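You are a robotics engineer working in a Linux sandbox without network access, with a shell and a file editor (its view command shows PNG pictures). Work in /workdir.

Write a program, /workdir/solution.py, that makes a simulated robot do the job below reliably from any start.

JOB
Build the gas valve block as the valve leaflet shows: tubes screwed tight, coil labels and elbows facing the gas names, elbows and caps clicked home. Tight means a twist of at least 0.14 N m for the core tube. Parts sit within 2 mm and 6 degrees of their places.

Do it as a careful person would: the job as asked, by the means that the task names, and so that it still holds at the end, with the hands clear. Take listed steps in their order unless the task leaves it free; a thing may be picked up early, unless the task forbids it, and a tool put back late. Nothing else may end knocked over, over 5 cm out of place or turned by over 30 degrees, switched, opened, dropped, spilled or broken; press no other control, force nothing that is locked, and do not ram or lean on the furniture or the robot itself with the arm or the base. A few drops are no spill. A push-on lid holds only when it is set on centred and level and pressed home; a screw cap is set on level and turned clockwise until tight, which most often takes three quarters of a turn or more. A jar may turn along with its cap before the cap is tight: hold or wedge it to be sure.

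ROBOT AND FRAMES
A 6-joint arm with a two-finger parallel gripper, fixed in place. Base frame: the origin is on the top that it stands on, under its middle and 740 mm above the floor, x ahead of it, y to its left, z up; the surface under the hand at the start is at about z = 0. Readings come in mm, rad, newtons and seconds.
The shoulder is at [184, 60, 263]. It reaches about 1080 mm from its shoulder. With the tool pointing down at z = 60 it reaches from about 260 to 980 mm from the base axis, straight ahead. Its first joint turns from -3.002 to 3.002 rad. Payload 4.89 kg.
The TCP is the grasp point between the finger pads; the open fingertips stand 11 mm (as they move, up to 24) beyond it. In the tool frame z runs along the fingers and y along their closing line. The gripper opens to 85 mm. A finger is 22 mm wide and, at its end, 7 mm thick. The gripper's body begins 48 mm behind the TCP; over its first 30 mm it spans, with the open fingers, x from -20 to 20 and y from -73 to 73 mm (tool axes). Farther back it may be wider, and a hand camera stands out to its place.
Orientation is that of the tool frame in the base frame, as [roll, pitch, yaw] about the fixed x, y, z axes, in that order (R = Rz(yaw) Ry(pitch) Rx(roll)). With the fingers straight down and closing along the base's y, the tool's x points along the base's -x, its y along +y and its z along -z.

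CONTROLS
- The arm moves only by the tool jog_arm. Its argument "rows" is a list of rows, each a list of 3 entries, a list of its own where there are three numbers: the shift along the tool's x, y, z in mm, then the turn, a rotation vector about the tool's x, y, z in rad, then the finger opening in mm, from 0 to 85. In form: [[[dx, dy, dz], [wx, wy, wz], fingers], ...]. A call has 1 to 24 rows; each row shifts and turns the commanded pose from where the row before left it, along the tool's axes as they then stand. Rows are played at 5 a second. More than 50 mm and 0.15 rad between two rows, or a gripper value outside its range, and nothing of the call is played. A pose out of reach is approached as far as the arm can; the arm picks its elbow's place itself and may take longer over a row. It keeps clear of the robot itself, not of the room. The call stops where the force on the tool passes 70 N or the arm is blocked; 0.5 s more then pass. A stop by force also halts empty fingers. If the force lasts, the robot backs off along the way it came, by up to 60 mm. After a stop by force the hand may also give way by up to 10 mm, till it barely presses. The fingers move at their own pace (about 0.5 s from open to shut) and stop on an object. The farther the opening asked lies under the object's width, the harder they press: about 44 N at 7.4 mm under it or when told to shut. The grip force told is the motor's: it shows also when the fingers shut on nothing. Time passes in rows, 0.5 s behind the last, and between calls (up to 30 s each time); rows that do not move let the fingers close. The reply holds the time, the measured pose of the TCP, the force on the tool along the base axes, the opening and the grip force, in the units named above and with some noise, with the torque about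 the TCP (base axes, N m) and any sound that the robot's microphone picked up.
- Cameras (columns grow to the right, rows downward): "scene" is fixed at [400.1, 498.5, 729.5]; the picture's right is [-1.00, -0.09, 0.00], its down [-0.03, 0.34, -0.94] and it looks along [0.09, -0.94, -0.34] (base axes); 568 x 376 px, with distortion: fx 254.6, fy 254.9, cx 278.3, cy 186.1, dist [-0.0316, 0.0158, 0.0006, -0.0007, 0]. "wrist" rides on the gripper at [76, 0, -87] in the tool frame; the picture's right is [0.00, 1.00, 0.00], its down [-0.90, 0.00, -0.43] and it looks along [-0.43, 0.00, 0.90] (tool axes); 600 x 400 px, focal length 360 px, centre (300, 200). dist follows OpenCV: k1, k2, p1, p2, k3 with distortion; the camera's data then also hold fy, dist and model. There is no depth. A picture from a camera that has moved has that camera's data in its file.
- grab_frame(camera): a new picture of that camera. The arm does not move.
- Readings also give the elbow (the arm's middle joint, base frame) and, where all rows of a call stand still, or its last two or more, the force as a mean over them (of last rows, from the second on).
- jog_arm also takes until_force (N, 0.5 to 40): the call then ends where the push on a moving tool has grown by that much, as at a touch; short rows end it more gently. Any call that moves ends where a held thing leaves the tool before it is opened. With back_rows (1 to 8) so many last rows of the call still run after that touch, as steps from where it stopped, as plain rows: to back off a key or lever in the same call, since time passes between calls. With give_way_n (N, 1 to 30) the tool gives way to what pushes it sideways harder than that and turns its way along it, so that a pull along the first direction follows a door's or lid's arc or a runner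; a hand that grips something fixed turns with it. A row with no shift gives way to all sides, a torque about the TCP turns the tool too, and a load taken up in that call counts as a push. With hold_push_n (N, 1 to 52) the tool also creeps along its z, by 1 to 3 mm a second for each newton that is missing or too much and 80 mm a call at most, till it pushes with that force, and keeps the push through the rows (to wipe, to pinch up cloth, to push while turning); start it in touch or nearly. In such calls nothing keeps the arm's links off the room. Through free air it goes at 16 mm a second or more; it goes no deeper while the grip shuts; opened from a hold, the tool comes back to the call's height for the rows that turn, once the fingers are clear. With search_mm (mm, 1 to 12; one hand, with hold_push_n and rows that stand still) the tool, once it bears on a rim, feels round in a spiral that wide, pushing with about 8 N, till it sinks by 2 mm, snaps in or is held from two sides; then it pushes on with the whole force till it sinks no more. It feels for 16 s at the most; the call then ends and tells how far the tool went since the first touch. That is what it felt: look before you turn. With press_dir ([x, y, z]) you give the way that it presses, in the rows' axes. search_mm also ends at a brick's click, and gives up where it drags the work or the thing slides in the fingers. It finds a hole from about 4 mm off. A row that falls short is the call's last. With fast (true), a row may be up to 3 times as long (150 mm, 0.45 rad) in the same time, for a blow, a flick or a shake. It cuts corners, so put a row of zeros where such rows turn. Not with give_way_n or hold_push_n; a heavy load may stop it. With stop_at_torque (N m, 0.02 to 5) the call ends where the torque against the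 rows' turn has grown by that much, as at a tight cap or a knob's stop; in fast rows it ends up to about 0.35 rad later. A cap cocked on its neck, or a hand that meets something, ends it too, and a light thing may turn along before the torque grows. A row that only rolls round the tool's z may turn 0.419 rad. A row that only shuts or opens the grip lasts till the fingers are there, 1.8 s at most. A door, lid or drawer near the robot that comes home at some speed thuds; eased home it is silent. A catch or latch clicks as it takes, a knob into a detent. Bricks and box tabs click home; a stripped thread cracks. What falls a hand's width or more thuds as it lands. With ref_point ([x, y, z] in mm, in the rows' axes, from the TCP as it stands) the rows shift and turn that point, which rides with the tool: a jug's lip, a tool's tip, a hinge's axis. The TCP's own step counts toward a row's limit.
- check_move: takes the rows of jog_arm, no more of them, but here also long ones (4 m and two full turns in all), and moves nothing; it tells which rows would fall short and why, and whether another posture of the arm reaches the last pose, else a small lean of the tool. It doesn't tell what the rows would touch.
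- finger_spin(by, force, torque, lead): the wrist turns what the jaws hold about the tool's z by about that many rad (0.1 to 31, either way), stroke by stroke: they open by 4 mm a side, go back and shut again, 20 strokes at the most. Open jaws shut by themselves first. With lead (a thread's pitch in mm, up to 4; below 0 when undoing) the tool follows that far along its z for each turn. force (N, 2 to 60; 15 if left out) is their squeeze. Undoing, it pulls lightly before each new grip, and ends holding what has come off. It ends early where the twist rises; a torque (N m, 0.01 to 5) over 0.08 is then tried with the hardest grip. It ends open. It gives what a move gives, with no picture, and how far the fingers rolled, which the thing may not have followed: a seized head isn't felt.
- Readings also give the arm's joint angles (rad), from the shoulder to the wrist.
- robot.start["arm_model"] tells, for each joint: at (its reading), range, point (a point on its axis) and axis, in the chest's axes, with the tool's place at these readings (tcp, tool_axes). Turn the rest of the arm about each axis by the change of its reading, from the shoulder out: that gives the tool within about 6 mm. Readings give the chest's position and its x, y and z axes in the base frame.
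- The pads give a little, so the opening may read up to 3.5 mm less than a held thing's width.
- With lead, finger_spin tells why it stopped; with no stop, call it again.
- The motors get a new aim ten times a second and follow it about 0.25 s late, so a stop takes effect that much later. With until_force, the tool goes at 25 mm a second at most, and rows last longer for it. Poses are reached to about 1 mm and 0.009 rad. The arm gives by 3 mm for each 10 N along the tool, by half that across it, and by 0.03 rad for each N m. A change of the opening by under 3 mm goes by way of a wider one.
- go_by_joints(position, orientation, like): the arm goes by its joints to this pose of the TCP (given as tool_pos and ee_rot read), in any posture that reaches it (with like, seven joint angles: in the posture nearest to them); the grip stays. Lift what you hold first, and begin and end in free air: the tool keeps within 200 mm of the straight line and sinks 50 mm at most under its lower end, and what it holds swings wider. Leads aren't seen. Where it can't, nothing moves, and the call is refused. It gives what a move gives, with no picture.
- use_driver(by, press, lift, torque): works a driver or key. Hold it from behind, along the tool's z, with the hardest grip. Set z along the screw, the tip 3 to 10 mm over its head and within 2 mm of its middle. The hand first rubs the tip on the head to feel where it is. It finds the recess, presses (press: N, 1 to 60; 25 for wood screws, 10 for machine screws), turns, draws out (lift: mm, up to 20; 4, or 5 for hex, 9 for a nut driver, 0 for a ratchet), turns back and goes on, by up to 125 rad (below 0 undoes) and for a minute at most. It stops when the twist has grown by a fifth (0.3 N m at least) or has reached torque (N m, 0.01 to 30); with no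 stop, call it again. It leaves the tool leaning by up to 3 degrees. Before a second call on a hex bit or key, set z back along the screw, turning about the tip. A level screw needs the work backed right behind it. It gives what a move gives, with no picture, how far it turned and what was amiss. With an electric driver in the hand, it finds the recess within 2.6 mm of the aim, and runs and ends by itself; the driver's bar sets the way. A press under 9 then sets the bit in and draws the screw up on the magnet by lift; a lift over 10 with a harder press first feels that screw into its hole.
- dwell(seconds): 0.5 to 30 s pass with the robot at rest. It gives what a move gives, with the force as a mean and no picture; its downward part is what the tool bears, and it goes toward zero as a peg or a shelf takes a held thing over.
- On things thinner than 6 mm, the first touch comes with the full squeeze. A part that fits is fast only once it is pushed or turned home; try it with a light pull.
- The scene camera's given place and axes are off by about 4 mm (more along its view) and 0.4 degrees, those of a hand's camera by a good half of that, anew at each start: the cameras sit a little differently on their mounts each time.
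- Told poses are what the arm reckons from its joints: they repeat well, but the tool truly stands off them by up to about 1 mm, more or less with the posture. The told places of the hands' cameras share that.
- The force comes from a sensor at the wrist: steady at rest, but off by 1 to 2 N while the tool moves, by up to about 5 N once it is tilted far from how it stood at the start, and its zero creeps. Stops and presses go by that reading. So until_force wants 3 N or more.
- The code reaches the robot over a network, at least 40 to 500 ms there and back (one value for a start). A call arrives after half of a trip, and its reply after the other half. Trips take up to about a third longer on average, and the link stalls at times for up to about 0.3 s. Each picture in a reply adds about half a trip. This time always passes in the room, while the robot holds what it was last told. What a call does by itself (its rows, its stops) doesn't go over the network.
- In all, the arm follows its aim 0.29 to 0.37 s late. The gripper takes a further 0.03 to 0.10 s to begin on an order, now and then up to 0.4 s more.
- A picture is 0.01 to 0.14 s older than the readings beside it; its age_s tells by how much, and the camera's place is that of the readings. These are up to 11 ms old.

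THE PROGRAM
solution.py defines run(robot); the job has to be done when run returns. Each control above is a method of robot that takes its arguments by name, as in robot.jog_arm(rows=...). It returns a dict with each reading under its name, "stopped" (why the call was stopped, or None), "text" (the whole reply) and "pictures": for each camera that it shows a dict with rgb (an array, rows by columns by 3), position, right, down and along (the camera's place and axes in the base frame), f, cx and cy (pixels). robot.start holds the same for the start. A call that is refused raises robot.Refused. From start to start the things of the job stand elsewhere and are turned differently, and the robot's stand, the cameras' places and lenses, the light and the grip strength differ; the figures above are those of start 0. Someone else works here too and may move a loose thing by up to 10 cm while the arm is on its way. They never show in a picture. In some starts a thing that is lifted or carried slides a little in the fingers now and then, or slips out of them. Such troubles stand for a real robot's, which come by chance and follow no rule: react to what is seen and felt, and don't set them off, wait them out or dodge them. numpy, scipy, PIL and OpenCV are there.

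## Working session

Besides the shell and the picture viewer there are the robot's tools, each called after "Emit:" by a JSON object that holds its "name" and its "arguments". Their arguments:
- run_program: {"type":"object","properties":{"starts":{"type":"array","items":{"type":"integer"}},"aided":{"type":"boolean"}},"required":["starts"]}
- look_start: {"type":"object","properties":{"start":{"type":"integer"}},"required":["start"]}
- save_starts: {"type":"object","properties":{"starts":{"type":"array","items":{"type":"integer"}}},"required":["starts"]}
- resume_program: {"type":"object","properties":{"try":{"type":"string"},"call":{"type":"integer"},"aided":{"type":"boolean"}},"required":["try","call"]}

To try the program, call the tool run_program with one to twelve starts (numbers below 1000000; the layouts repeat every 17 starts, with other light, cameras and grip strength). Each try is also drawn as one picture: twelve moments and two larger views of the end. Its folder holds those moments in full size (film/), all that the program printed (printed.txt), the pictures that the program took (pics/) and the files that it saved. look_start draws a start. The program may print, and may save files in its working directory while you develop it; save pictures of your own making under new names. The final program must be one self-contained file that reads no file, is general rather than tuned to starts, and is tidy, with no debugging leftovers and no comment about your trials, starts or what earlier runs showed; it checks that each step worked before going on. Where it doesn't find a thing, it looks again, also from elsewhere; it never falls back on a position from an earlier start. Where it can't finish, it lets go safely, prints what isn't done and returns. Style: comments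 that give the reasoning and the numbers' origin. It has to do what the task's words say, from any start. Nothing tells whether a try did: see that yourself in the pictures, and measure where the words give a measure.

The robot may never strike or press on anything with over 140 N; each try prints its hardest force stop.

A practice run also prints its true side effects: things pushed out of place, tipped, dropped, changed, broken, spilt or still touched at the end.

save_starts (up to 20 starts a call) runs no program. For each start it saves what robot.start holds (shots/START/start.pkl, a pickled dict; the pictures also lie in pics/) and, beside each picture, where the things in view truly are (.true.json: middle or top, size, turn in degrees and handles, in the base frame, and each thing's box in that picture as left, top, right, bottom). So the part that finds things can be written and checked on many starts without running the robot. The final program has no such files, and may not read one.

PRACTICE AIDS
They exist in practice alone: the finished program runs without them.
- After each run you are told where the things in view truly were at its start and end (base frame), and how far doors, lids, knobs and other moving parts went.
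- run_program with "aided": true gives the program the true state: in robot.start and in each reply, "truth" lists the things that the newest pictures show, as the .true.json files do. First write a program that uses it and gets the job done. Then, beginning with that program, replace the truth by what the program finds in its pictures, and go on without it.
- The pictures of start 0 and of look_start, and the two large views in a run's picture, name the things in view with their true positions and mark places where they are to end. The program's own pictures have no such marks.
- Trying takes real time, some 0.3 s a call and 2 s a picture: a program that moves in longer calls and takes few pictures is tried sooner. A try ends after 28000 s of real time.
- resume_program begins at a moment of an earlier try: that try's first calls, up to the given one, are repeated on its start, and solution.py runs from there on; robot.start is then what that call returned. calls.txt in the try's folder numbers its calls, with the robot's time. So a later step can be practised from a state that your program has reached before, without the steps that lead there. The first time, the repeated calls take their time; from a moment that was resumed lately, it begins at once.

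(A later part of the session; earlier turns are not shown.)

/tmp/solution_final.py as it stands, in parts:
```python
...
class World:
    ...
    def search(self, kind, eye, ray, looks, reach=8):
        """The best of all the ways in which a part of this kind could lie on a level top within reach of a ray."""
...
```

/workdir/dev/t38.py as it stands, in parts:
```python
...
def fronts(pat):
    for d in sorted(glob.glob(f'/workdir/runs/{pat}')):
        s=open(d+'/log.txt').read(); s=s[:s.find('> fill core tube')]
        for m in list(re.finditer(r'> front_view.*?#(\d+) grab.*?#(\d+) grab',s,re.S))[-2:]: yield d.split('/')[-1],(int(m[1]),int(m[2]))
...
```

```bash
cd /workdir; for f in runs/*/log.txt; do grep -H -n -E " pop" $f; done | sed 's/runs\///; s/\/log.txt//' | cut -c1-210 | tail -70
```

```text
007_start7:32:back 4 {'until_force': 10} t: 91.1 | tool_pos: [483.5, -216.9, 73.8] | force: [1.1, 3.2, -1.5] | torque: [0.17, 0.04, -0.01] | width: 15.9 | gripper_force: 21.9 | heard: pop
015_start124:473:      #303 t717 jog 9  -> [  0.7 -22.3  84. ] F[ 0.6  0.4 -0.6] w16.0  pop
016_start132:429:        #291 t798 jog 2  -> [ 66.2 -22.   75.5] F[0.3 0.2 0.2] w16.0  pop
016_start134:366:      #251 t723 jog 14  -> [-65.9 -27.8  79.7] F[ 2.5 -1.  -0.8] w16.0  pop
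020_start147:430:        #305 t716 jog 2  -> [-66.7 -29.4  76.3] F[0.1 1.  1. ] w23.6  pop
020_start147:712:      #531 t1134 jog 9  -> [ -0.7 -29.1  80.5] F[1.5 4.7 0.1] w16.0  pop
020_start150:533:      #372 t816 jog 6  -> [ 65.9 -22.3 129.7] F[-0.3  0.9  0.3] w16.0  pop
020_start152:448:      #302 t753 jog 2  -> [ 66.3 -23.5  81.6] F[0.  0.2 0.7] w16.0  pop
020_start153:483:      #326 t829 jog 12  -> [ 65.8 -27.9  79.7] F[ 2.1  3.3 -3.4] w16.1  pop
020_start159:449:      #319 t751 jog 6  -> [-66.2 -21.8 133.2] F[-0.2  0.6 -0.2] w15.9  pop
023_start170:602:      #396 t1072 jog 12  -> [ 65.6 -28.5  79.8] F[4.4 1.6 0.9] w15.9  pop
023_start172:693:      #459 t1058 jog 2  -> [ 66.8 -23.1  82. ] F[-2.3  1.  -0.6] w16.0  pop
023_start173:803:      #537 t1051 jog 2  -> [ 65.3 -22.8  81.6] F[-0.6 -0.6  0.4] w16.0  pop
023_start174:865:        #625 t1269 jog 2  -> [-48.7 -29.3  73.4] F[0.6 2.4 0.4] w40.3  pop
023_start174:924:      #654 t1343 jog 11  -> [  0.4 -29.5  79.9] F[-1.3 -0.1  0.7] w16.0  pop
023_start174:986:      #685 t1399 jog 2  -> [ 66.7 -23.7  81.7] F[ 0.5 -0.8  1.1] w16.0  pop
032_start183:799:      #544 t1087 jog 6  -> [ -0.6 -21.6  77.5] F[ 1.  -0.9 -0.3] w16.0  pop
032_start183:864:      #576 t1150 jog 6  -> [ 65.7 -21.8 129.5] F[-0.1 -0.6 -0.3] w16.0  pop
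032_start184:780:        #537 t1063 jog 3  -> [-66.5 -46.   94.9] F[ 2.9 -0.1  0.8] w16.1  pop
032_start184:912:      #607 t1192 jog 6  -> [ 65.9 -21.1 129.4] F[-0.3 -0.3 -1.2] w16.1  pop
033_start185:924:      #623 t1349 jog 9  -> [  0.5 -29.4  79.8] F[-1.3 -0.8 -1.5] w16.0  pop
033_start197:548:      #352 t858 jog 6  -> [  0.5 -22.  132.8] F[ 0.1 -0.1  0. ] w16.0  pop
033_start198:756:      #528 t1162 jog 6  -> [-60.2 -22.8 133.8] F[ 0.2 -1.6  0.9] w16.0  pop
035_start205:454:        #307 t723 jog 2  -> [-85.5 -30.5  68.5] F[-2.6  0.6  2.3] w40.3  pop
```

```bash
cd /workdir; echo "both in one reply:"; grep -h -E "snap.*(pop|snap)|pop.*(snap|pop)" runs/*/log.txt | cut -c1-260 | head; echo "kinds of sound:"; cat runs/*/log.txt | grep -o -w -E "snap|pop|thud|click|crack|clatter|tick|knock" | sort | uniq -c; echo "30 N presses:"; grep -h "'until_force': 30" runs/0[23]*/log.txt | cut -c1-170 | awk '{s=($NF=="snap")?"snap":"silent"; c[s]++} END{for(k in c) print k, c[k]}'; grep -H "'until_force': 30" runs/0[23]*/log.txt | grep -v snap | cut -c1-190 | tail -20; echo; cat dev/trace.py | head -70
```

```text
both in one reply:
kinds of sound:
     24 pop
    234 snap
     28 thud
30 N presses:
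silent 3
snap 4
runs/020_start147/log.txt:      #571 t1195 jog 9 {'until_force': 30} -> [ -0.9 -22.4  84.7] F[-1.3 -3.  12.8] w0.0  
runs/020_start147/log.txt:      #599 t1234 jog 9 {'until_force': 30} -> [ -0.1 -22.7  84.8] F[-1.2 -3.3 13. ] w0.0  
runs/023_start172/log.txt:      #731 t1544 jog 12 {'until_force': 30} -> [ 65.5  20.1 125.1] F[-4.4  4.7 24.3] w0.0  

# ---- dev only: tracing ----
import pickle, traceback, time, sys, os
np.set_printoptions(precision=1, suppress=True, linewidth=200, legacy='1.25')
_LOG = open('log.txt', 'w', buffering=1)
_S = {'n': 0, 'depth': 0, 'job': None, 'truth': [], 'pics': 0}
def log(*a): print('  ' * _S['depth'] + ' '.join(map(str, a)), file=_LOG)
_NAME = {'coil': 'valve coil', 'plunger': 'valve plunger', 'cap': 'coil cap', 'core tube': 'core tube', **{c + ' elbow': c + ' hose elbow' for c in STATIONS}}
def _b(p):
    w = _S['job'].world if _S['job'] else None
    return (w.block.local(np.array(p, float)) if w else np.array(p, float)).round(1)
def _err(kind, at):
    c = [x for x in _S['truth'] or [] if x['name'] == _NAME[kind.name]]
    if not c: return ''
    m = Part(kind, at).middle
    x = min(c, key=lambda x: np.linalg.norm(m - x['centre']))
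    yaw = (np.degrees(np.arctan2(at[1, 0], at[0, 0])) - x['yaw'] + 180) % 360 - 180
    return f"[err {m - x['centre']} tilt {tilt(at[:3, 2]):.0f}/{x['tilt']}" + ('' if kind.is_round else f' yaw {yaw:.0f}') + ']'
def _d(v):
    if isinstance(v, Part): return f'<{v.kind.name} {_b(v.pose[:3, 3])} t{tilt(v.pose[:3, 2]):.0f}>'
    if isinstance(v, Kind): return v.name
    if isinstance(v, Move): return f'<move c{v.cost:.1f} w{v.width:.0f} o{v.opening:.0f} lean {tilt(-v.pick[:3, 2]):.0f}/{tilt(-v.place[:3, 2]):.0f}>'
    if isinstance(v, Target): return f'<target {_b(v.poses[0][:3, 3])}>'
    if isinstance(v, np.ndarray): return str(_b(v[:3, 3])) if v.shape == (4, 4) else str(v)
    if isinstance(v, (list, tuple)): return f'[{len(v)}]' if len(v) > 3 or any(not np.isscalar(u) for u in v) else str(v)
    if isinstance(v, (Look, Picture)): return 'look'
    if isinstance(v, float): return f'{v:.1f}'
    return str(v)[:40]
class _Proxy:
    def __init__(s, robot): s._r = robot; s.start = robot.start; s.Refused = robot.Refused
    def __getattr__(s, name):
        f = getattr(s._r, name)
        def call(**kw):
            _S['n'] += 1
            try: r = f(**kw)
            except s.Refused as e:
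                log(f"#{_S['n']} {name} REFUSED {e}"); raise
            if name == 'grab_frame':
                _S['truth'] = r.get('truth'); job = _S['job']
                p = dict(r['pictures'][kw['camera']]); p.update(tool=job.arm.tool, width=job.arm.width, truth=r.get('truth'), n=_S['n'],
                    held=job.arm.held and (job.arm.held.kind.name, job.arm.held.pose), wood=job.wood, correction=job.correction,
                    block=job.world and job.world.block.pose,
                    parts=job.world and [(q.kind.name, q.pose, q in job.world.fitted) for q in job.world.loose + job.world.fitted])
                os.makedirs('fr', exist_ok=True); pickle.dump(p, open(f"fr/{_S['n']:04d}.pkl", 'wb'))
                log(f"#{_S['n']} grab {kw['camera']}")
            elif name == 'check_move':
                if 'would fall short' in r: log(f"#{_S['n']} check SHORT", r['text'][:150])
            else:
                o = {k: v for k, v in kw.items() if k != 'rows'}
                log(f"#{_S['n']} t{r['t']:.0f} {name[:3]} {len(kw.get('rows', []))} {o or ''} -> {_b(r['tool_pos'])} F{np.array(r['force'])} w{r['width']}", str(r['stopped'] or '').split(';')[0].replace('the force on the tool changed by as much as was asked', 'FORCE'), r.get('heard') or '')
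            return r
        return call
def _trace(cls, name):
    f = getattr(cls, name)
    def g(self, *a, **k):
        log(f'> {name}', *map(_d, a), *[f'{n}={_d(v)}' for n, v in k.items()]); _S['depth'] += 1
        try:
            r = f(self, *a, **k)
            if r is not None and name not in ('view', 'survey'): log('=', _d(r), _err(r.kind, r.pose) if isinstance(r, Part) else '')
            return r
        except Mishap as e:
            log('! MISHAP', e); raise
        finally: _S['depth'] -= 1
    setattr(cls, name, g)
for _n, _f in list(vars(Job).items()):
    if callable(_f) and _n not in ('__init__', 'frame', 'look', 'travel', 'view'): _trace(Job, _n)
_init = Job.__init__
def _ji(s, robot): _S['job'] = s; _init(s, robot)
Job.__init__ = _ji
_settle = World.settle
def _recheck_wrap(f):
```

```bash
cd /workdir; for s in 020_start147:430 016_start132:429 023_start172:693 023_start174:865 035_start205:454; do r=${s%%:*}; n=${s##*:}; echo "== $s"; sed -n "$((n-7)),$((n+22))p" runs/$r/log.txt | grep -E "jog|click_home|carry|Mishap" | sed "s/'press_dir.*\]}/}/" | cut -c1-150 | head -16; done; grep -h "spin" runs/034_start20[4-6]/log.txt | cut -c1-330 | head -8
```

```text
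== 020_start147:430
        #300 t707 jog 3 {'until_force': 6.0} -> [-61.2 -26.   78. ] F[0.1 1.  0.8] w32.0  
        #301 t708 jog 2  -> [-61.2 -26.   78.1] F[-0.3  1.2  1.3] w16.3  
      #302 t711 jog 9  -> [-65.7 -28.5  80.4] F[-2.9  2.   0.7] w16.3  
      #303 t712 jog 2 {'until_force': 6.0} -> [-66.1 -28.5  78.1] F[-3.1  2.2  3.3] w16.3  
      #304 t715 jog 8 {'until_force': 24} -> [-66.9 -29.6  76.6] F[-4.9 -2.4 25.2] w16.0  snap
        #305 t716 jog 2  -> [-66.7 -29.4  76.3] F[0.1 1.  1. ] w23.6  pop
        #306 t720 jog 3 {'until_force': 15} -> [-65.8 -43.9 123. ] F[-0.1  1.6  0.5] w24.0  
    > carry <blue elbow [-293.7  170.9   20.7] t37> <move c12.3 w32 o48 lean 38/38> <target [  77.9 -301.2   20.7]> False
        #309 t731 jog 8  -> [-261.3  125.6   85.6] F[ 0.4  1.4 -0.4] w23.6  
        #310 t732 jog 3  -> [-262.1  125.6   87. ] F[ 0.   1.4 -0.5] w48.8  
        #312 t734 jog 3  -> [-259.1  128.5   86.5] F[ 0.3  1.6 -0.7] w48.8  
        #313 t737 jog 3 {'until_force': 6.0} -> [-275.7  161.2   38.7] F[ 0.1  1.7 -0.3] w48.8  
        #314 t738 jog 2  -> [-277.6  161.2   45.6] F[-0.4  3.6  8.7] w17.2  
        #315 t740 jog 2  -> [-277.6  161.2   45.1] F[-0.2  1.3 -0.6] w48.5  
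        #316 t743 jog 3 {'until_force': 15} -> [-258.9  128.5   86. ] F[ 0.2  2.  -0.7] w48.5  
== 016_start132:429
        #286 t790 jog 4  -> [ 66.  -22.1 136.1] F[ 0.3  0.  -0.8] w23.6  
        #287 t792 jog 3  -> [ 66.  -21.8 135.2] F[ 0.4  0.2 -0.2] w31.6  
        #289 t793 jog 3  -> [ 65.6 -22.1 135.9] F[-0.2 -0.3  0.2] w31.6  
        #290 t797 jog 3 {'until_force': 6.0} -> [ 66.1 -22.   75.7] F[-0.2  0.   0.1] w31.6  
        #291 t798 jog 2  -> [ 66.2 -22.   75.5] F[0.3 0.2 0.2] w16.0  pop
      #292 t800 jog 6  -> [ 66.3 -22.1 130.6] F[ 0.9  0.1 -0.7] w16.0  
        #294 t806 jog 22  -> [ 66.2 -21.3 103.3] F[0.  0.  0.1] w16.0  
        #295 t807 jog 3  -> [ 66.  -22.6 103.1] F[ 0.2 -0.6 -0.3] w16.0  
        #297 t809 jog 3 {'until_force': 6.0} -> [ 66.2 -23.5  93.2] F[ 0.3 -0.4 -0.1] w16.0  
        #298 t811 jog 3  -> [ 66.4 -22.3  93.1] F[-0.2  0.2 -0.2] w16.0  
        #299 t812 jog 8 {'until_force': 6.0} -> [ 66.1 -22.8  86.6] F[ 0.8  1.4 -0.7] w16.0 stopped in row 5: FORCE 
        #300 t815 jog 3 {'hold_push_n': 10, 'search_mm': 3, } -> [ 66.1 -23.3  75.8] F[ 0.5 -0.6  1. ] w16.0 stopped in row 3: it sank and bears again
        #301 t817 jog 2  -> [ 66.1 -23.3  75.7] F[ 0.2 -0.1  0.2] w23.6  
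        #302 t820 jog 3 {'until_force': 15} -> [ 66.4 -23.4 136. ] F[ 0.4 -0.1 -0.5] w23.6  
== 023_start172:693
          #456 t1052 jog 3  -> [ 66.  -23.2 140.1] F[ 0.4  0.1 -0.3] w31.6  
        #457 t1055 jog 3 {'until_force': 6.0} -> [ 66.4 -23.3  80.1] F[ 0.5 -0.1  0.4] w31.6  
        #458 t1056 jog 2  -> [ 67.3 -23.2  80.2] F[-3.1  0.5  0.7] w16.0  
      #459 t1058 jog 2  -> [ 66.8 -23.1  82. ] F[-2.3  1.  -0.6] w16.0  pop
      #460 t1059 jog 3 {'until_force': 6.0} -> [ 67.4 -23.4  80. ] F[-1.   0.5 -0.1] w16.0 stopped in row 3: FORCE snap
        #461 t1061 jog 2  -> [ 66.3 -22.8  81.1] F[0.5 0.4 0.1] w23.6  
        #462 t1064 jog 4 {'until_force': 15} -> [ 66.5 -23.4 140.4] F[ 0.7 -0.1 -0.2] w24.0  
      #465 t1067 jog 4  -> [-26.1 -53.4 179.4] F[ 0.7 -0.2 -0.3] w24.0  
      #466 t1068 jog 3  -> [-24.7 -53.1 177.9] F[ 1.5  0.3 -0.1] w84.8  
      #469 t1072 jog 7  -> [ 25.  -53.4 179.2] F[ 1.1  0.4 -0.5] w84.8  
      #470 t1073 jog 3  -> [ 25.1 -53.  177.8] F[0.6 0.8 0.1] w84.8  
== 023_start174:865
        #621 t1261 jog 3 {'until_force': 6.0} -> [-50.6 -29.7  90.7] F[0.5 2.1 0.8] w32.8  
        #622 t1263 jog 3  -> [-49.9 -28.5  90.4] F[0.2 1.8 1.4] w32.8  
        #623 t1265 jog 8 {'until_force': 6.0} -> [-49.6 -28.7  85.8] F[0.6 0.9 2.2] w32.8 stopped in row 5: FORCE 
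        #624 t1268 jog 3 {'hold_push_n': 10, 'search_mm': 3, } -> [-48.8 -29.2  73.6] F[1.5 2.1 1.7] w32.3 stopped in row 3: it sank and bears again, 
        #625 t1269 jog 2  -> [-48.7 -29.3  73.4] F[0.6 2.4 0.4] w40.3  pop
        #626 t1273 jog 4 {'until_force': 15} -> [-18.4 -30.3 124.8] F[1.5 2.5 0.7] w40.3  
    > carry <red elbow [-374.9 -128.5    8. ] t90> <move c11.8 w32 o48 lean 45/45> <target [  0. -22.  56.]> False
          #629 t1290 jog 22  -> [-341.5  -80.2   68.5] F[1.2 1.7 0.9] w40.3  
          #630 t1291 jog 3  -> [-341.7  -79.4   69.6] F[0.1 1.7 1.4] w48.3  
          #632 t1294 jog 3  -> [-340.   -81.    69.4] F[1.3 1.6 1.1] w48.3  
        #633 t1297 jog 4 {'until_force': 6.0} -> [-369.4 -111.6   26.5] F[0.6 1.1 1.1] w48.3  
        #634 t1298 jog 2  -> [-369.4 -111.7   26.3] F[0.8 1.  1.5] w32.3  
== 035_start205:454
        #303 t715 jog 3 {'until_force': 6.0} -> [-84.8 -31.   87.6] F[-2.3  0.9  1.2] w32.3  
        #304 t717 jog 3  -> [-84.6 -30.2  88.9] F[-2.6  1.   1.2] w32.3  
        #305 t719 jog 8 {'until_force': 6.0} -> [-85.  -30.3  72. ] F[-2.5  3.   5.3] w32.3  
      #306 t722 jog 11 {'until_force': 24} -> [-85.7 -30.4  68.8] F[-1.2  5.   0.9] w32.3 stopped in row 10: FORCE snap
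        #307 t723 jog 2  -> [-85.5 -30.5  68.5] F[-2.6  0.6  2.3] w40.3  pop
        #308 t727 jog 4 {'until_force': 15} -> [-126.8  -29.7  111.5] F[-2.3  0.8  1.1] w40.3  
      #311 t730 jog 10  -> [-22.8 -52.6 178.8] F[-0.3  1.  -1. ] w40.3  
      #312 t731 jog 3  -> [-25.3 -54.5 179. ] F[-0.4  1.2 -0.6] w85.1  
      #315 t734 jog 7  -> [ 23.9 -54.3 179.1] F[ 0.2  1.3 -1.7] w85.1  
      #316 t735 jog 3  -> [ 25.1 -53.5 177.7] F[ 0.   1.1 -1.5] w85.1  grep: runs/034_start20[4-6]/log.txt: No such file or directory
```

```bash
cd /workdir; f(){ sed -n "$2,$3p" runs/$1/log.txt | grep -E "jog|click_home|carry|MISHAP|inspect|fill|sight_seated|^ *=" | sed "s/'press_dir.*\]}/}/; s/stopped in row/row/" | cut -c1-140; }; n=$(grep -n "#571 " runs/020_start147/log.txt | cut -d: -f1); f 020_start147 $((n-32)) $((n+8)); echo ...; n=$(grep -n "#731 " runs/023_start172/log.txt | cut -d: -f1); f 023_start172 $((n-36)) $((n+6)); echo; grep -H "'until_force': 30" runs/*/log.txt | grep snap | cut -c1-170; grep -n "def miss" -A16 solution.py; grep -n "^def is_in" -B32 -A22 solution.py
```

```text
      #544 t1159 jog 3 {'until_force': 15} -> [ -0.5 -22.4 140.5] F[-0.2  0.2  0.6] w0.0  
      ! MISHAP the part could not be pressed home
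      #546 t1161 jog 6  -> [ -0.5 -74.1 238.4] F[-0.1  0.2  0.5] w0.0  
      #547 t1163 jog 3  -> [ -0.7 -73.  237. ] F[0.1 0.  1.2] w85.2  
      #550 t1166 jog 11  -> [ 50.4 -30.2 236.7] F[-0.4  0.2  0.9] w85.2  
      #551 t1168 jog 3  -> [ 51.1 -31.6 237.7] F[0.1 0.4 1.7] w85.2  
      #554 t1173 jog 21  -> [-50.7 -32.  237.2] F[0.  0.2 0.9] w85.2  
      #555 t1175 jog 3  -> [-50.3 -30.9 237.3] F[ 0.4 -0.1  0.9] w85.2  
        #558 t1178 jog 11  -> [  0.4 -15.1 263.5] F[ 0.2 -0.5  1.5] w85.2  
        #559 t1180 jog 3  -> [  0.3 -15.2 263.3] F[ 0.2 -0.6  1.4] w85.2  
        #562 t1182 jog 6  -> [ 10.5 -10.  263.6] F[ 0.1 -0.2  1.3] w85.2  
        #563 t1184 jog 3  -> [ 10.3 -10.9 263.1] F[0.6 0.3 1.3] w85.2  
    > click_home <red elbow [ -0.2 -22.5  56.6] t0>
        #566 t1186 jog 3  -> [ -0.3 -22.4 148. ] F[0.3 0.3 1.3] w0.0  
        #567 t1187 jog 3  -> [  0.1 -22.4 149.1] F[-0.3  0.1  1.2] w0.0  
        #569 t1189 jog 3  -> [  0.2 -22.3 149.1] F[-0.1  0.   1.3] w0.0  
        = [ -0.2 -22.5  88.8] 
      #570 t1192 jog 3 {'until_force': 6.0} -> [ -0.6 -22.3  92.8] F[0.6 0.5 1.4] w0.0  
      #571 t1195 jog 9 {'until_force': 30} -> [ -0.9 -22.4  84.7] F[-1.3 -3.  12.8] w0.0  
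      #572 t1198 jog 3 {'until_force': 15} -> [ -0.5 -22.7 140.3] F[-0.2  0.3  0.6] w0.0  
      ! MISHAP the part could not be pressed home
      #574 t1200 jog 6  -> [  0.2 -74.3 237.4] F[0.  0.5 0.8] w0.0  
      #575 t1202 jog 3  -> [ -1.  -73.8 237.4] F[0.2 0.1 1.1] w85.2  
      #578 t1205 jog 11  -> [ 49.7 -31.1 236.6] F[-0.1  0.2  1.3] w85.2  
...
      #703 t1503 jog 3  -> [120.6   9.7 237. ] F[ 0.2 -0.1  0.3] w84.8  
      #706 t1510 jog 21  -> [ 19.7  10.6 236.7] F[-0.2 -0.1 -0.1] w84.8  
      #707 t1511 jog 3  -> [ 18.5   9.8 237.7] F[0.1 0.1 0. ] w84.8  
        #710 t1515 jog 11  -> [ -0.2 -15.  262.8] F[-0.4 -0.3  0.4] w84.8  
        #711 t1516 jog 3  -> [  0.  -15.2 263.8] F[-0.5 -0.1  0.3] w84.8  
        #714 t1520 jog 6  -> [ 10.4 -11.3 264.3] F[ 0.7 -0.1  0. ] w84.8  
        #715 t1521 jog 3  -> [ 10.6 -10.2 263.1] F[ 0.6 -0.2  0.4] w84.8  
          #718 t1525 jog 10  -> [-25.  -53.6 178.5] F[0.9 0.  0. ] w84.8  
          #719 t1527 jog 3  -> [-25.  -53.5 178.7] F[ 1.  -0.6  0.2] w84.8  
          #722 t1530 jog 7  -> [ 24.6 -53.  179.1] F[ 0.4  0.  -0.6] w84.8  
          #723 t1531 jog 3  -> [ 24.6 -53.1 178.9] F[ 0.5  0.  -0.1] w84.8  
          = [2] 
        > sight_seated <cap [66.  20.  89.5] t0> [2] 0.1
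          = True 
    > click_home <cap [66. 20. 89.] t0> <target [66.  20.  89.5]>
        #726 t1534 jog 4  -> [ 66.2  20.  185.9] F[-0.3  0.9  0.1] w0.0  
        #727 t1536 jog 3  -> [ 66.1  19.7 185.7] F[0.4 0.4 0.2] w0.0  
        #729 t1538 jog 3  -> [ 66.2  19.8 186.8] F[-0.2  0.   0. ] w0.0  
        = [ 66.   20.  126.2] 
      #730 t1541 jog 3 {'until_force': 6.0} -> [ 65.6  19.9 132.8] F[0.3 0.  0.5] w0.0  
      #731 t1544 jog 12 {'until_force': 30} -> [ 65.5  20.1 125.1] F[-4.4  4.7 24.3] w0.0  
      #732 t1548 jog 3 {'until_force': 15} -> [ 65.8  19.7 175.6] F[ 0.3  0.1 -0.3] w0.0  
  > inspect
      #734 t1551 jog 10  -> [-25.1 -53.8 178.9] F[ 1.2 -0.4 -0.2] w0.0  
      #735 t1552 jog 3  -> [-24.3 -52.9 178.9] F[ 1.1  0.2 -0.1] w85.2  

runs/016_start131/log.txt:      #478 t1134 jog 9 {'until_force': 30} -> [ -0.9 -21.2  84.7] F[-2.5 -5.  18. ] w0.0  snap
runs/020_start147/log.txt:      #543 t1156 jog 9 {'until_force': 30} -> [ -0.5 -22.1  84.7] F[-0.7 -2.5 10.7] w0.0  snap
runs/023_start172/log.txt:      #667 t1438 jog 12 {'until_force': 30} -> [ -0.5  20.5 125.1] F[-5.1  4.3 23.2] w0.0  snap
runs/033_start186/log.txt:      #612 t1158 jog 12 {'until_force': 30} -> [  0.3  19.9 124.9] F[-1.   7.6 25.3] w0.0  snap
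runs/033_start186/log.txt:      #677 t1267 jog 12 {'until_force': 30} -> [ 66.3  20.3 125.2] F[-2.6  6.  25. ] w0.0  snap
1000:    def miss(self, part):
1001-        """Notes a failure to get hold of a part. After three it may have been a trick of the light."""
1002-        part.misses += 1
1003-        if part.misses == 3:
1004-            self.loose.remove(part)
1005-            self.doubted.append(part)
1006-
1007-    def lacking(self, kind):
1008-        return STOCK[kind] - sum(part.kind is kind for part in self.loose + self.fitted)
1009-
1010-    def blank_known(self, looks):
1011-        face = Body(LEAFLET_FACE, self.leaflet.pose @ spin(0, -Tent.LEAN))
1012-        furniture = [self.block, Body(BLOCK_MARKS, self.block.pose), *self.racks, Body(RACK_HOLES, self.racks[0].pose)]
1013-        for look in looks:
1014-            look.blank(furniture, [face, *self.loose, *self.fitted])
1015-
1016-    def is_new(self, part):
1395-        for turning, v in sorted(options):
1396-            if bounds[side][v, k] + turning < found[0] - .2:
1397-                cost, *details = rate_tool(sides[side][v] @ tools[k])
1398-                found = min(found, (cost + leans[side][v, k] + turning, v, *details), key=lambda option: option[0])
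1399-        return found
1400-
1401-    for k in chosen:
1402-        if len(moves) > 2 and least[k] > moves[0].cost - .5:
1403-            break
1404-        pick_cost, v, *details = best(0, k, now, lambda tool: pick_option(world, part, tool, widths[k]))
1405-        if pick_cost < np.inf:
1406-            tool = sides[0][v] @ tools[k]
1407-            cost, v = best(1, k, joints_for(tool), lambda at: (place_cost(others, at, widths[k], target.entry),))
1408-            if cost < np.inf:
1409-                moves.append(Move(costs[k] + pick_cost + cost, tool, inverse(tool) @ twisted, widths[k], *details,
1410-                                  sides[1][v] @ tools[k]))
1411-                moves.sort(key=lambda move: move.cost)
1412-    return moves
1413-
1414-
1415-# For each kind: how far back from the block's middle it goes, its height there, the level under the
1416-# fingers, and the height at which it first meets what it goes into.
1417-SEATS = {PLUNGER: (BORE_Y, 27, BLOCK_TOP, 43), TUBE: (BORE_Y, 40, BLOCK_TOP, 67), COIL: (BORE_Y, 55, 61, 97),
1418-         CAP: (BORE_Y, 89.5, 89, 97), **{kind: (PORT_Y, 53, BLOCK_TOP, 66) for kind in ELBOWS.values()}}
1419-PERCH = 3.  # mm above its seat at which an elbow is let go if it is not to click yet
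1420-
1421-
1422-def seat_for(world, kind, station):
1423-    y, z, floor, meets = SEATS[kind]
1424-    return Target(turned_copies(kind, world.block.pose @ shift(STATIONS[station], y, z)), floor, meets - z)
1425-
1426-
1427:def is_in(part, target):
1428-    """Whether the part is in the target's hole or on its pin, however deep and however turned."""
1429-    x, y, z = (inverse(target.poses[0]) @ part.pose)[:3, 3]
1430-    return np.hypot(x, y) < 3 and z < target.entry - 3 and tilt(part.pose[:3, 2]) < 8
1431-
1432-
1433-def sits_right(part, seat):
1434-    """Whether the part needs no more than to be screwed or clicked home; 4 degrees leave 2 for the error of sight."""
1435-    return (is_in(part, seat) and (part.pose - seat.poses[0])[2, 3] < 4
1436-            and (part.kind.is_round or np.linalg.norm(turn_between(part.pose, seat.poses[0])) < np.radians(4)))
1437-
1438-
1439-def swivel(world, part, tool, goal, width):
1440-    """The tool's way that eases a part and turns it in its hole to the goal's yaw; None if that is not clear."""
1441-    eased, grip = part.pose @ shift(z=0 if part.kind is COIL else 2), inverse(part.pose) @ tool
1442-    yaw = np.degrees(turn_between(part.pose, goal)[2])
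1443-    path = [eased @ spin(2, angle) @ grip for angle in np.linspace(0, yaw, 2 + int(abs(yaw) / 6))]
1444-    return path if all(clearance(world.bodies(part), stage, width) > 2 for stage in path) else None
1445-
1446-
1447-def direct_moves(world, part, seat, start):
1448-    """The moves that take a part to its seat. One that is in it already is better turned than taken out."""
1449-    moves = plan_moves(world, part, seat, start)
```

```bash
cd /workdir; grep -h " fin " runs/033_start19[78]/log.txt | cut -c1-300 | head -8; sed -n 1545,1578p solution.py; grep -n "^def swivel" -A22 solution.py; sed -n 70,120p dev/trace.py; cat dev/build.py; cat dev/ed.py
```

```text
      #160 t292 fin 0 {'by': 12, 'lead': 1.5, 'torque': 0.22, 'force': 20} -> [-66.1  20.5  72.6] F[-0.1 -0.6 -1.3] w42.0  
      #161 t338 fin 0 {'by': 12, 'lead': 1.5, 'torque': 0.22, 'force': 20} -> [-65.9  20.9  71.3] F[ 0.4 -0.6 -0.5] w42.4 the twist at the wrist rose to the torque asked for 
      #188 t430 fin 0 {'by': 12, 'lead': 1.5, 'torque': 0.22, 'force': 20} -> [ 0.4 20.9 71.2] F[ 0.2 -1.1 -1.1] w41.6  
      #189 t475 fin 0 {'by': 12, 'lead': 1.5, 'torque': 0.22, 'force': 20} -> [ 0.9 20.6 70.7] F[ 0.5 -0.9 -0.8] w41.2 the twist at the wrist rose to the torque asked for 
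      #216 t566 fin 0 {'by': 12, 'lead': 1.5, 'torque': 0.22, 'force': 20} -> [66.5 20.5 71.1] F[ 0.7 -1.7 -0.4] w42.0  
      #217 t611 fin 0 {'by': 12, 'lead': 1.5, 'torque': 0.22, 'force': 20} -> [66.6 20.7 69.9] F[ 0.1 -0.4 -0.3] w42.4 the twist at the wrist rose to the torque asked for 
      #432 t758 fin 0 {'by': 12, 'lead': 1.5, 'torque': 0.22, 'force': 20} -> [-65.9  19.2  71.3] F[ 0.3 -0.8 -0.2] w41.5  
      #433 t803 fin 0 {'by': 12, 'lead': 1.5, 'torque': 0.22, 'force': 20} -> [-65.5  19.1  70. ] F[ 0.6 -0.3 -0.4] w41.2 the twist at the wrist rose to the torque asked for 
            break
    yield from sorted(options, key=lambda option: option[1].cost)
    for part in parts:
        if kind in ELBOWS.values():
            yield from ((part, *option) for option in by_the_port(world, part, seat, start))
        yield from ((part, *option) for option in on_the_bench(world, part, start))
    # Then a neighbour that may be in the fingers' way is set aside.
    for other in world.loose:
        if other.kind is not kind and any(np.linalg.norm(other.middle - part.middle) < 70 for part in parts):
            yield from ((other, *option) for option in on_the_bench(world, other, start))
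    # In the last resort the fingers may brush the leaflet's edge, which gives way by a centimetre without harm,
    # and come down on the tops of fitted parts, where a touch stops them.
    brushed = copy(world)
    for give, part in itertools.product((8, 12, 16), parts):
        brushed.leaflet = Body((Tent(give - 211, 211 - give),), world.leaflet.pose @ shift(y=give))
        brushed.fitted = [Part(other.kind, shift(z=-.6 * give) @ other.pose) for other in world.fitted]
        yield from ((part, *option) for option in on_the_bench(brushed, part, start))


def fresh_plan(options, tried):
    """The first of the plans whose pick has not been tried twice already, else the first of all, if any."""
    first = None
    for option in options:
        first, pick = first or option, option[1].pick
        # Picks are alike if their axes agree within 8 degrees, whichever finger is on which side.
        if sum(apart(pick, other) < 10 and np.abs((pick * other)[:3, :3].sum(0)).min() > .99 for other in tried) < 2:
            return option
    return first


# ---------------------------------------------------------------------------------------------
# Moving the arm
# ---------------------------------------------------------------------------------------------

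1439:def swivel(world, part, tool, goal, width):
1440-    """The tool's way that eases a part and turns it in its hole to the goal's yaw; None if that is not clear."""
1441-    eased, grip = part.pose @ shift(z=0 if part.kind is COIL else 2), inverse(part.pose) @ tool
1442-    yaw = np.degrees(turn_between(part.pose, goal)[2])
1443-    path = [eased @ spin(2, angle) @ grip for angle in np.linspace(0, yaw, 2 + int(abs(yaw) / 6))]
1444-    return path if all(clearance(world.bodies(part), stage, width) > 2 for stage in path) else None
1445-
1446-
1447-def direct_moves(world, part, seat, start):
1448-    """The moves that take a part to its seat. One that is in it already is better turned than taken out."""
1449-    moves = plan_moves(world, part, seat, start)
1450-    if is_in(part, seat):
1451-        moves = [move if swivel(world, part, move.pick, seat.poses[0], move.width)
1452-                 else move._replace(cost=move.cost + 5) for move in moves]
1453-    return sorted(moves, key=lambda move: move.cost)
1454-
1455-
1456-def moves_from(world, part, at, target, start):
1457-    """The moves that would take a part on to the target if it stood at this pose."""
1458-    lying, part.pose = part.pose, at
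1459-    moves = direct_moves(world, part, target, start)
1460-    part.pose = lying
1461-    return moves
def _recheck_wrap(f):
    def g(self, looks, parts, *a, **k):
        parts = list(parts); before = [p.pose for p in parts]; seen = {}
        def st(self, kind, at, looks, but=None):
            r = _settle(self, kind, at, looks, but); seen.setdefault(id(but), r); return r
        World.settle = st
        try: r = f(self, looks, parts, *a, **k)
        finally: World.settle = _settle
        for p, b in zip(parts, before):
            q = seen.get(id(p))
            if q and (len(parts) < 6 or p not in self.loose): log('recheck', _d(q), f'moved {apart(b, q.pose):.1f} e{q.edges:.2f} c{q.colour:.2f}', _err(q.kind, q.pose), ('' if apart(p.pose, q.pose) < .01 else 'TWIN ' + _d(p) + _err(p.kind, p.pose)) if p in self.loose else 'GONE')
        return r
    return g
World.recheck = _recheck_wrap(World.recheck)
def _fm_wrap(f):
    def g(self, kind, looks, **k):
        t = time.process_time(); r = f(self, kind, looks, **k)
        log(f.__name__, kind.name, len(looks), f'cpu {time.process_time() - t:.0f}:', *[f'{_d(q)} e{q.edges:.2f} c{q.colour:.2f} {_err(q.kind, q.pose) if self.fitted or len(looks) != 12 else ""}' for q in r[:4]])
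        return r
    return g
World.lying, World.fallen = _fm_wrap(World.lying), _fm_wrap(World.fallen)
_confirm = Job.confirm
def _cf(self, part):
    n = len(self.world.loose); r = _confirm(self, part); q = self.world.loose[-1]
    log('CONFIRMED' if len(self.world.loose) > n else 'REJECTED', *([_d(q), f'e{q.edges:.2f} c{q.colour:.2f}', _err(q.kind, q.pose)] if len(self.world.loose) > n else []))
    return r
Job.confirm = _cf
_rate = rate
def rate(kind, at, looks, *a, **k):
    r = _rate(kind, at, looks, *a, **k)
    if any(sys._getframe(k).f_code.co_name.startswith('sight') for k in (1, 2, 3)): log('rate', kind.name, _b(at[:3, 3]), f'{r[0][0]:.0f} e{r[1][0]:.2f} c{r[2][0]:.2f}', _err(kind, at))
    return r
_matched = matched
def matched(shape, at, look, *a, **k):
    r = _matched(shape, at, look, *a, **k)
    if any(sys._getframe(k).f_code.co_name.startswith('sight') for k in (1, 2)): log('matched', f'{r:.2f}', _b(at[:3, 3]))
    return r
_fill = Job.fill
def _dump(self, *a):
    w = self.world; P = lambda q: (q.kind.name, q.pose, q.clicked)
    os.makedirs('st', exist_ok=True)
    pickle.dump(dict(block=w.block.pose, racks=[r.pose for r in w.racks], leaflet=w.leaflet.pose, clutter=(w.clutter.pose, [(np.float32(m), h) for m, h in w.clutter.shape[0].maps]),
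        loose=[P(q) for q in w.loose], done={(k.name, s): P(q) for (k, s), q in self.done.items()}, wood=self.wood, correction=self.correction, opening=self.arm.opening),
        open(f"st/{_S['n']:04d}_{a[0].name.split()[-1]}_{a[1]}.pkl", 'wb'))
    return _fill(self, *a)
Job.fill = lambda self, *a: (_dump if a[1] == 'green' else _fill)(self, *a)
_print = print
_run = run
def run(robot):
    try: _run(_Proxy(robot))
    except Exception:
import sys,glob,os
def source(extra=()):
    return '\n\n'.join(open(f).read().rstrip('\n')+'\n' for f in sorted(glob.glob('/workdir/src/s*.py'))+list(extra))
def load(g,extra=()):
    open('/workdir/dev/_all.py','w').write(source(extra))
    exec(compile(source(extra),'/workdir/dev/_all.py','exec'),g)
if __name__=='__main__':
    open('/workdir/solution.py','w').write(source(sys.argv[1:]))
def sub(p,*pairs):
    p='/workdir/'+p; s=open(p).read()
    for a,b in pairs:
        assert s.count(a)==1,(p,a,s.count(a))
        s=s.replace(a,b)
    open(p,'w').write(s)
```

```bash
cd /workdir; cat > dev/sounds.py <<'EOF'
# per log: the order of snaps and pops at each of the six clicking places
import re, sys, glob, numpy as np
pat = re.compile(r"#(\d+) t\d+ \w+ \d+ .*?-> \[([^\]]*)\]")
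tot = {}
for f in sorted(sum((glob.glob(a) for a in sys.argv[1:]), [])):
    seq, prev, kind = {}, None, '?'
    for l in open(f):
        m = re.search(r"> fill (.*) (green|red|blue)$", l)
        if m: kind = ('elbow' if 'elbow' in m.group(1) else m.group(1), m.group(2))
        m = pat.search(l)
        if not m: continue
        p = np.array(m.group(2).split(), float)
        s = re.findall(r"\b(snap|pop)\b", l.split('->')[1])
        for x in s: seq.setdefault(kind, []).append(x[0] + m.group(1))
        prev = p
    odd = {k: v for k, v in seq.items() if not re.fullmatch('(sp)*s', ''.join(x[0] for x in v))}
    if seq: print(f.split('/')[-2], len(seq), odd or '')
EOF
python dev/sounds.py 'runs/*/log.txt'
```

```text
014_start106 1 
015_start121 6 
015_start124 6 
015_start126 6 
016_start127 6 
016_start131 6 
016_start132 6 
016_start134 6 
016_start137 6 
016_start139 6 
020_start145 6 
020_start146 6 
020_start147 2 {('elbow', 'green'): ['s304', 'p305']}
020_start150 6 
020_start152 6 
020_start153 6 
020_start157 6 
020_start159 6 
023_start170 6 
023_start171 3 
023_start172 6 
023_start173 6 
023_start174 6 {('elbow', 'green'): ['s624', 'p625']}
023_start175 6 
023_start176 6 
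026_start175 1 
027_start175 1 
029_start175 3 
032_start177 3 
032_start178 6 
032_start179 6 
032_start182 6 
032_start183 6 
032_start184 6 
033_start185 6 
033_start186 6 
033_start188 6 
033_start194 6 
033_start197 6 
033_start198 6 
035_start205 1 {('elbow', 'green'): ['s306', 'p307']}
```

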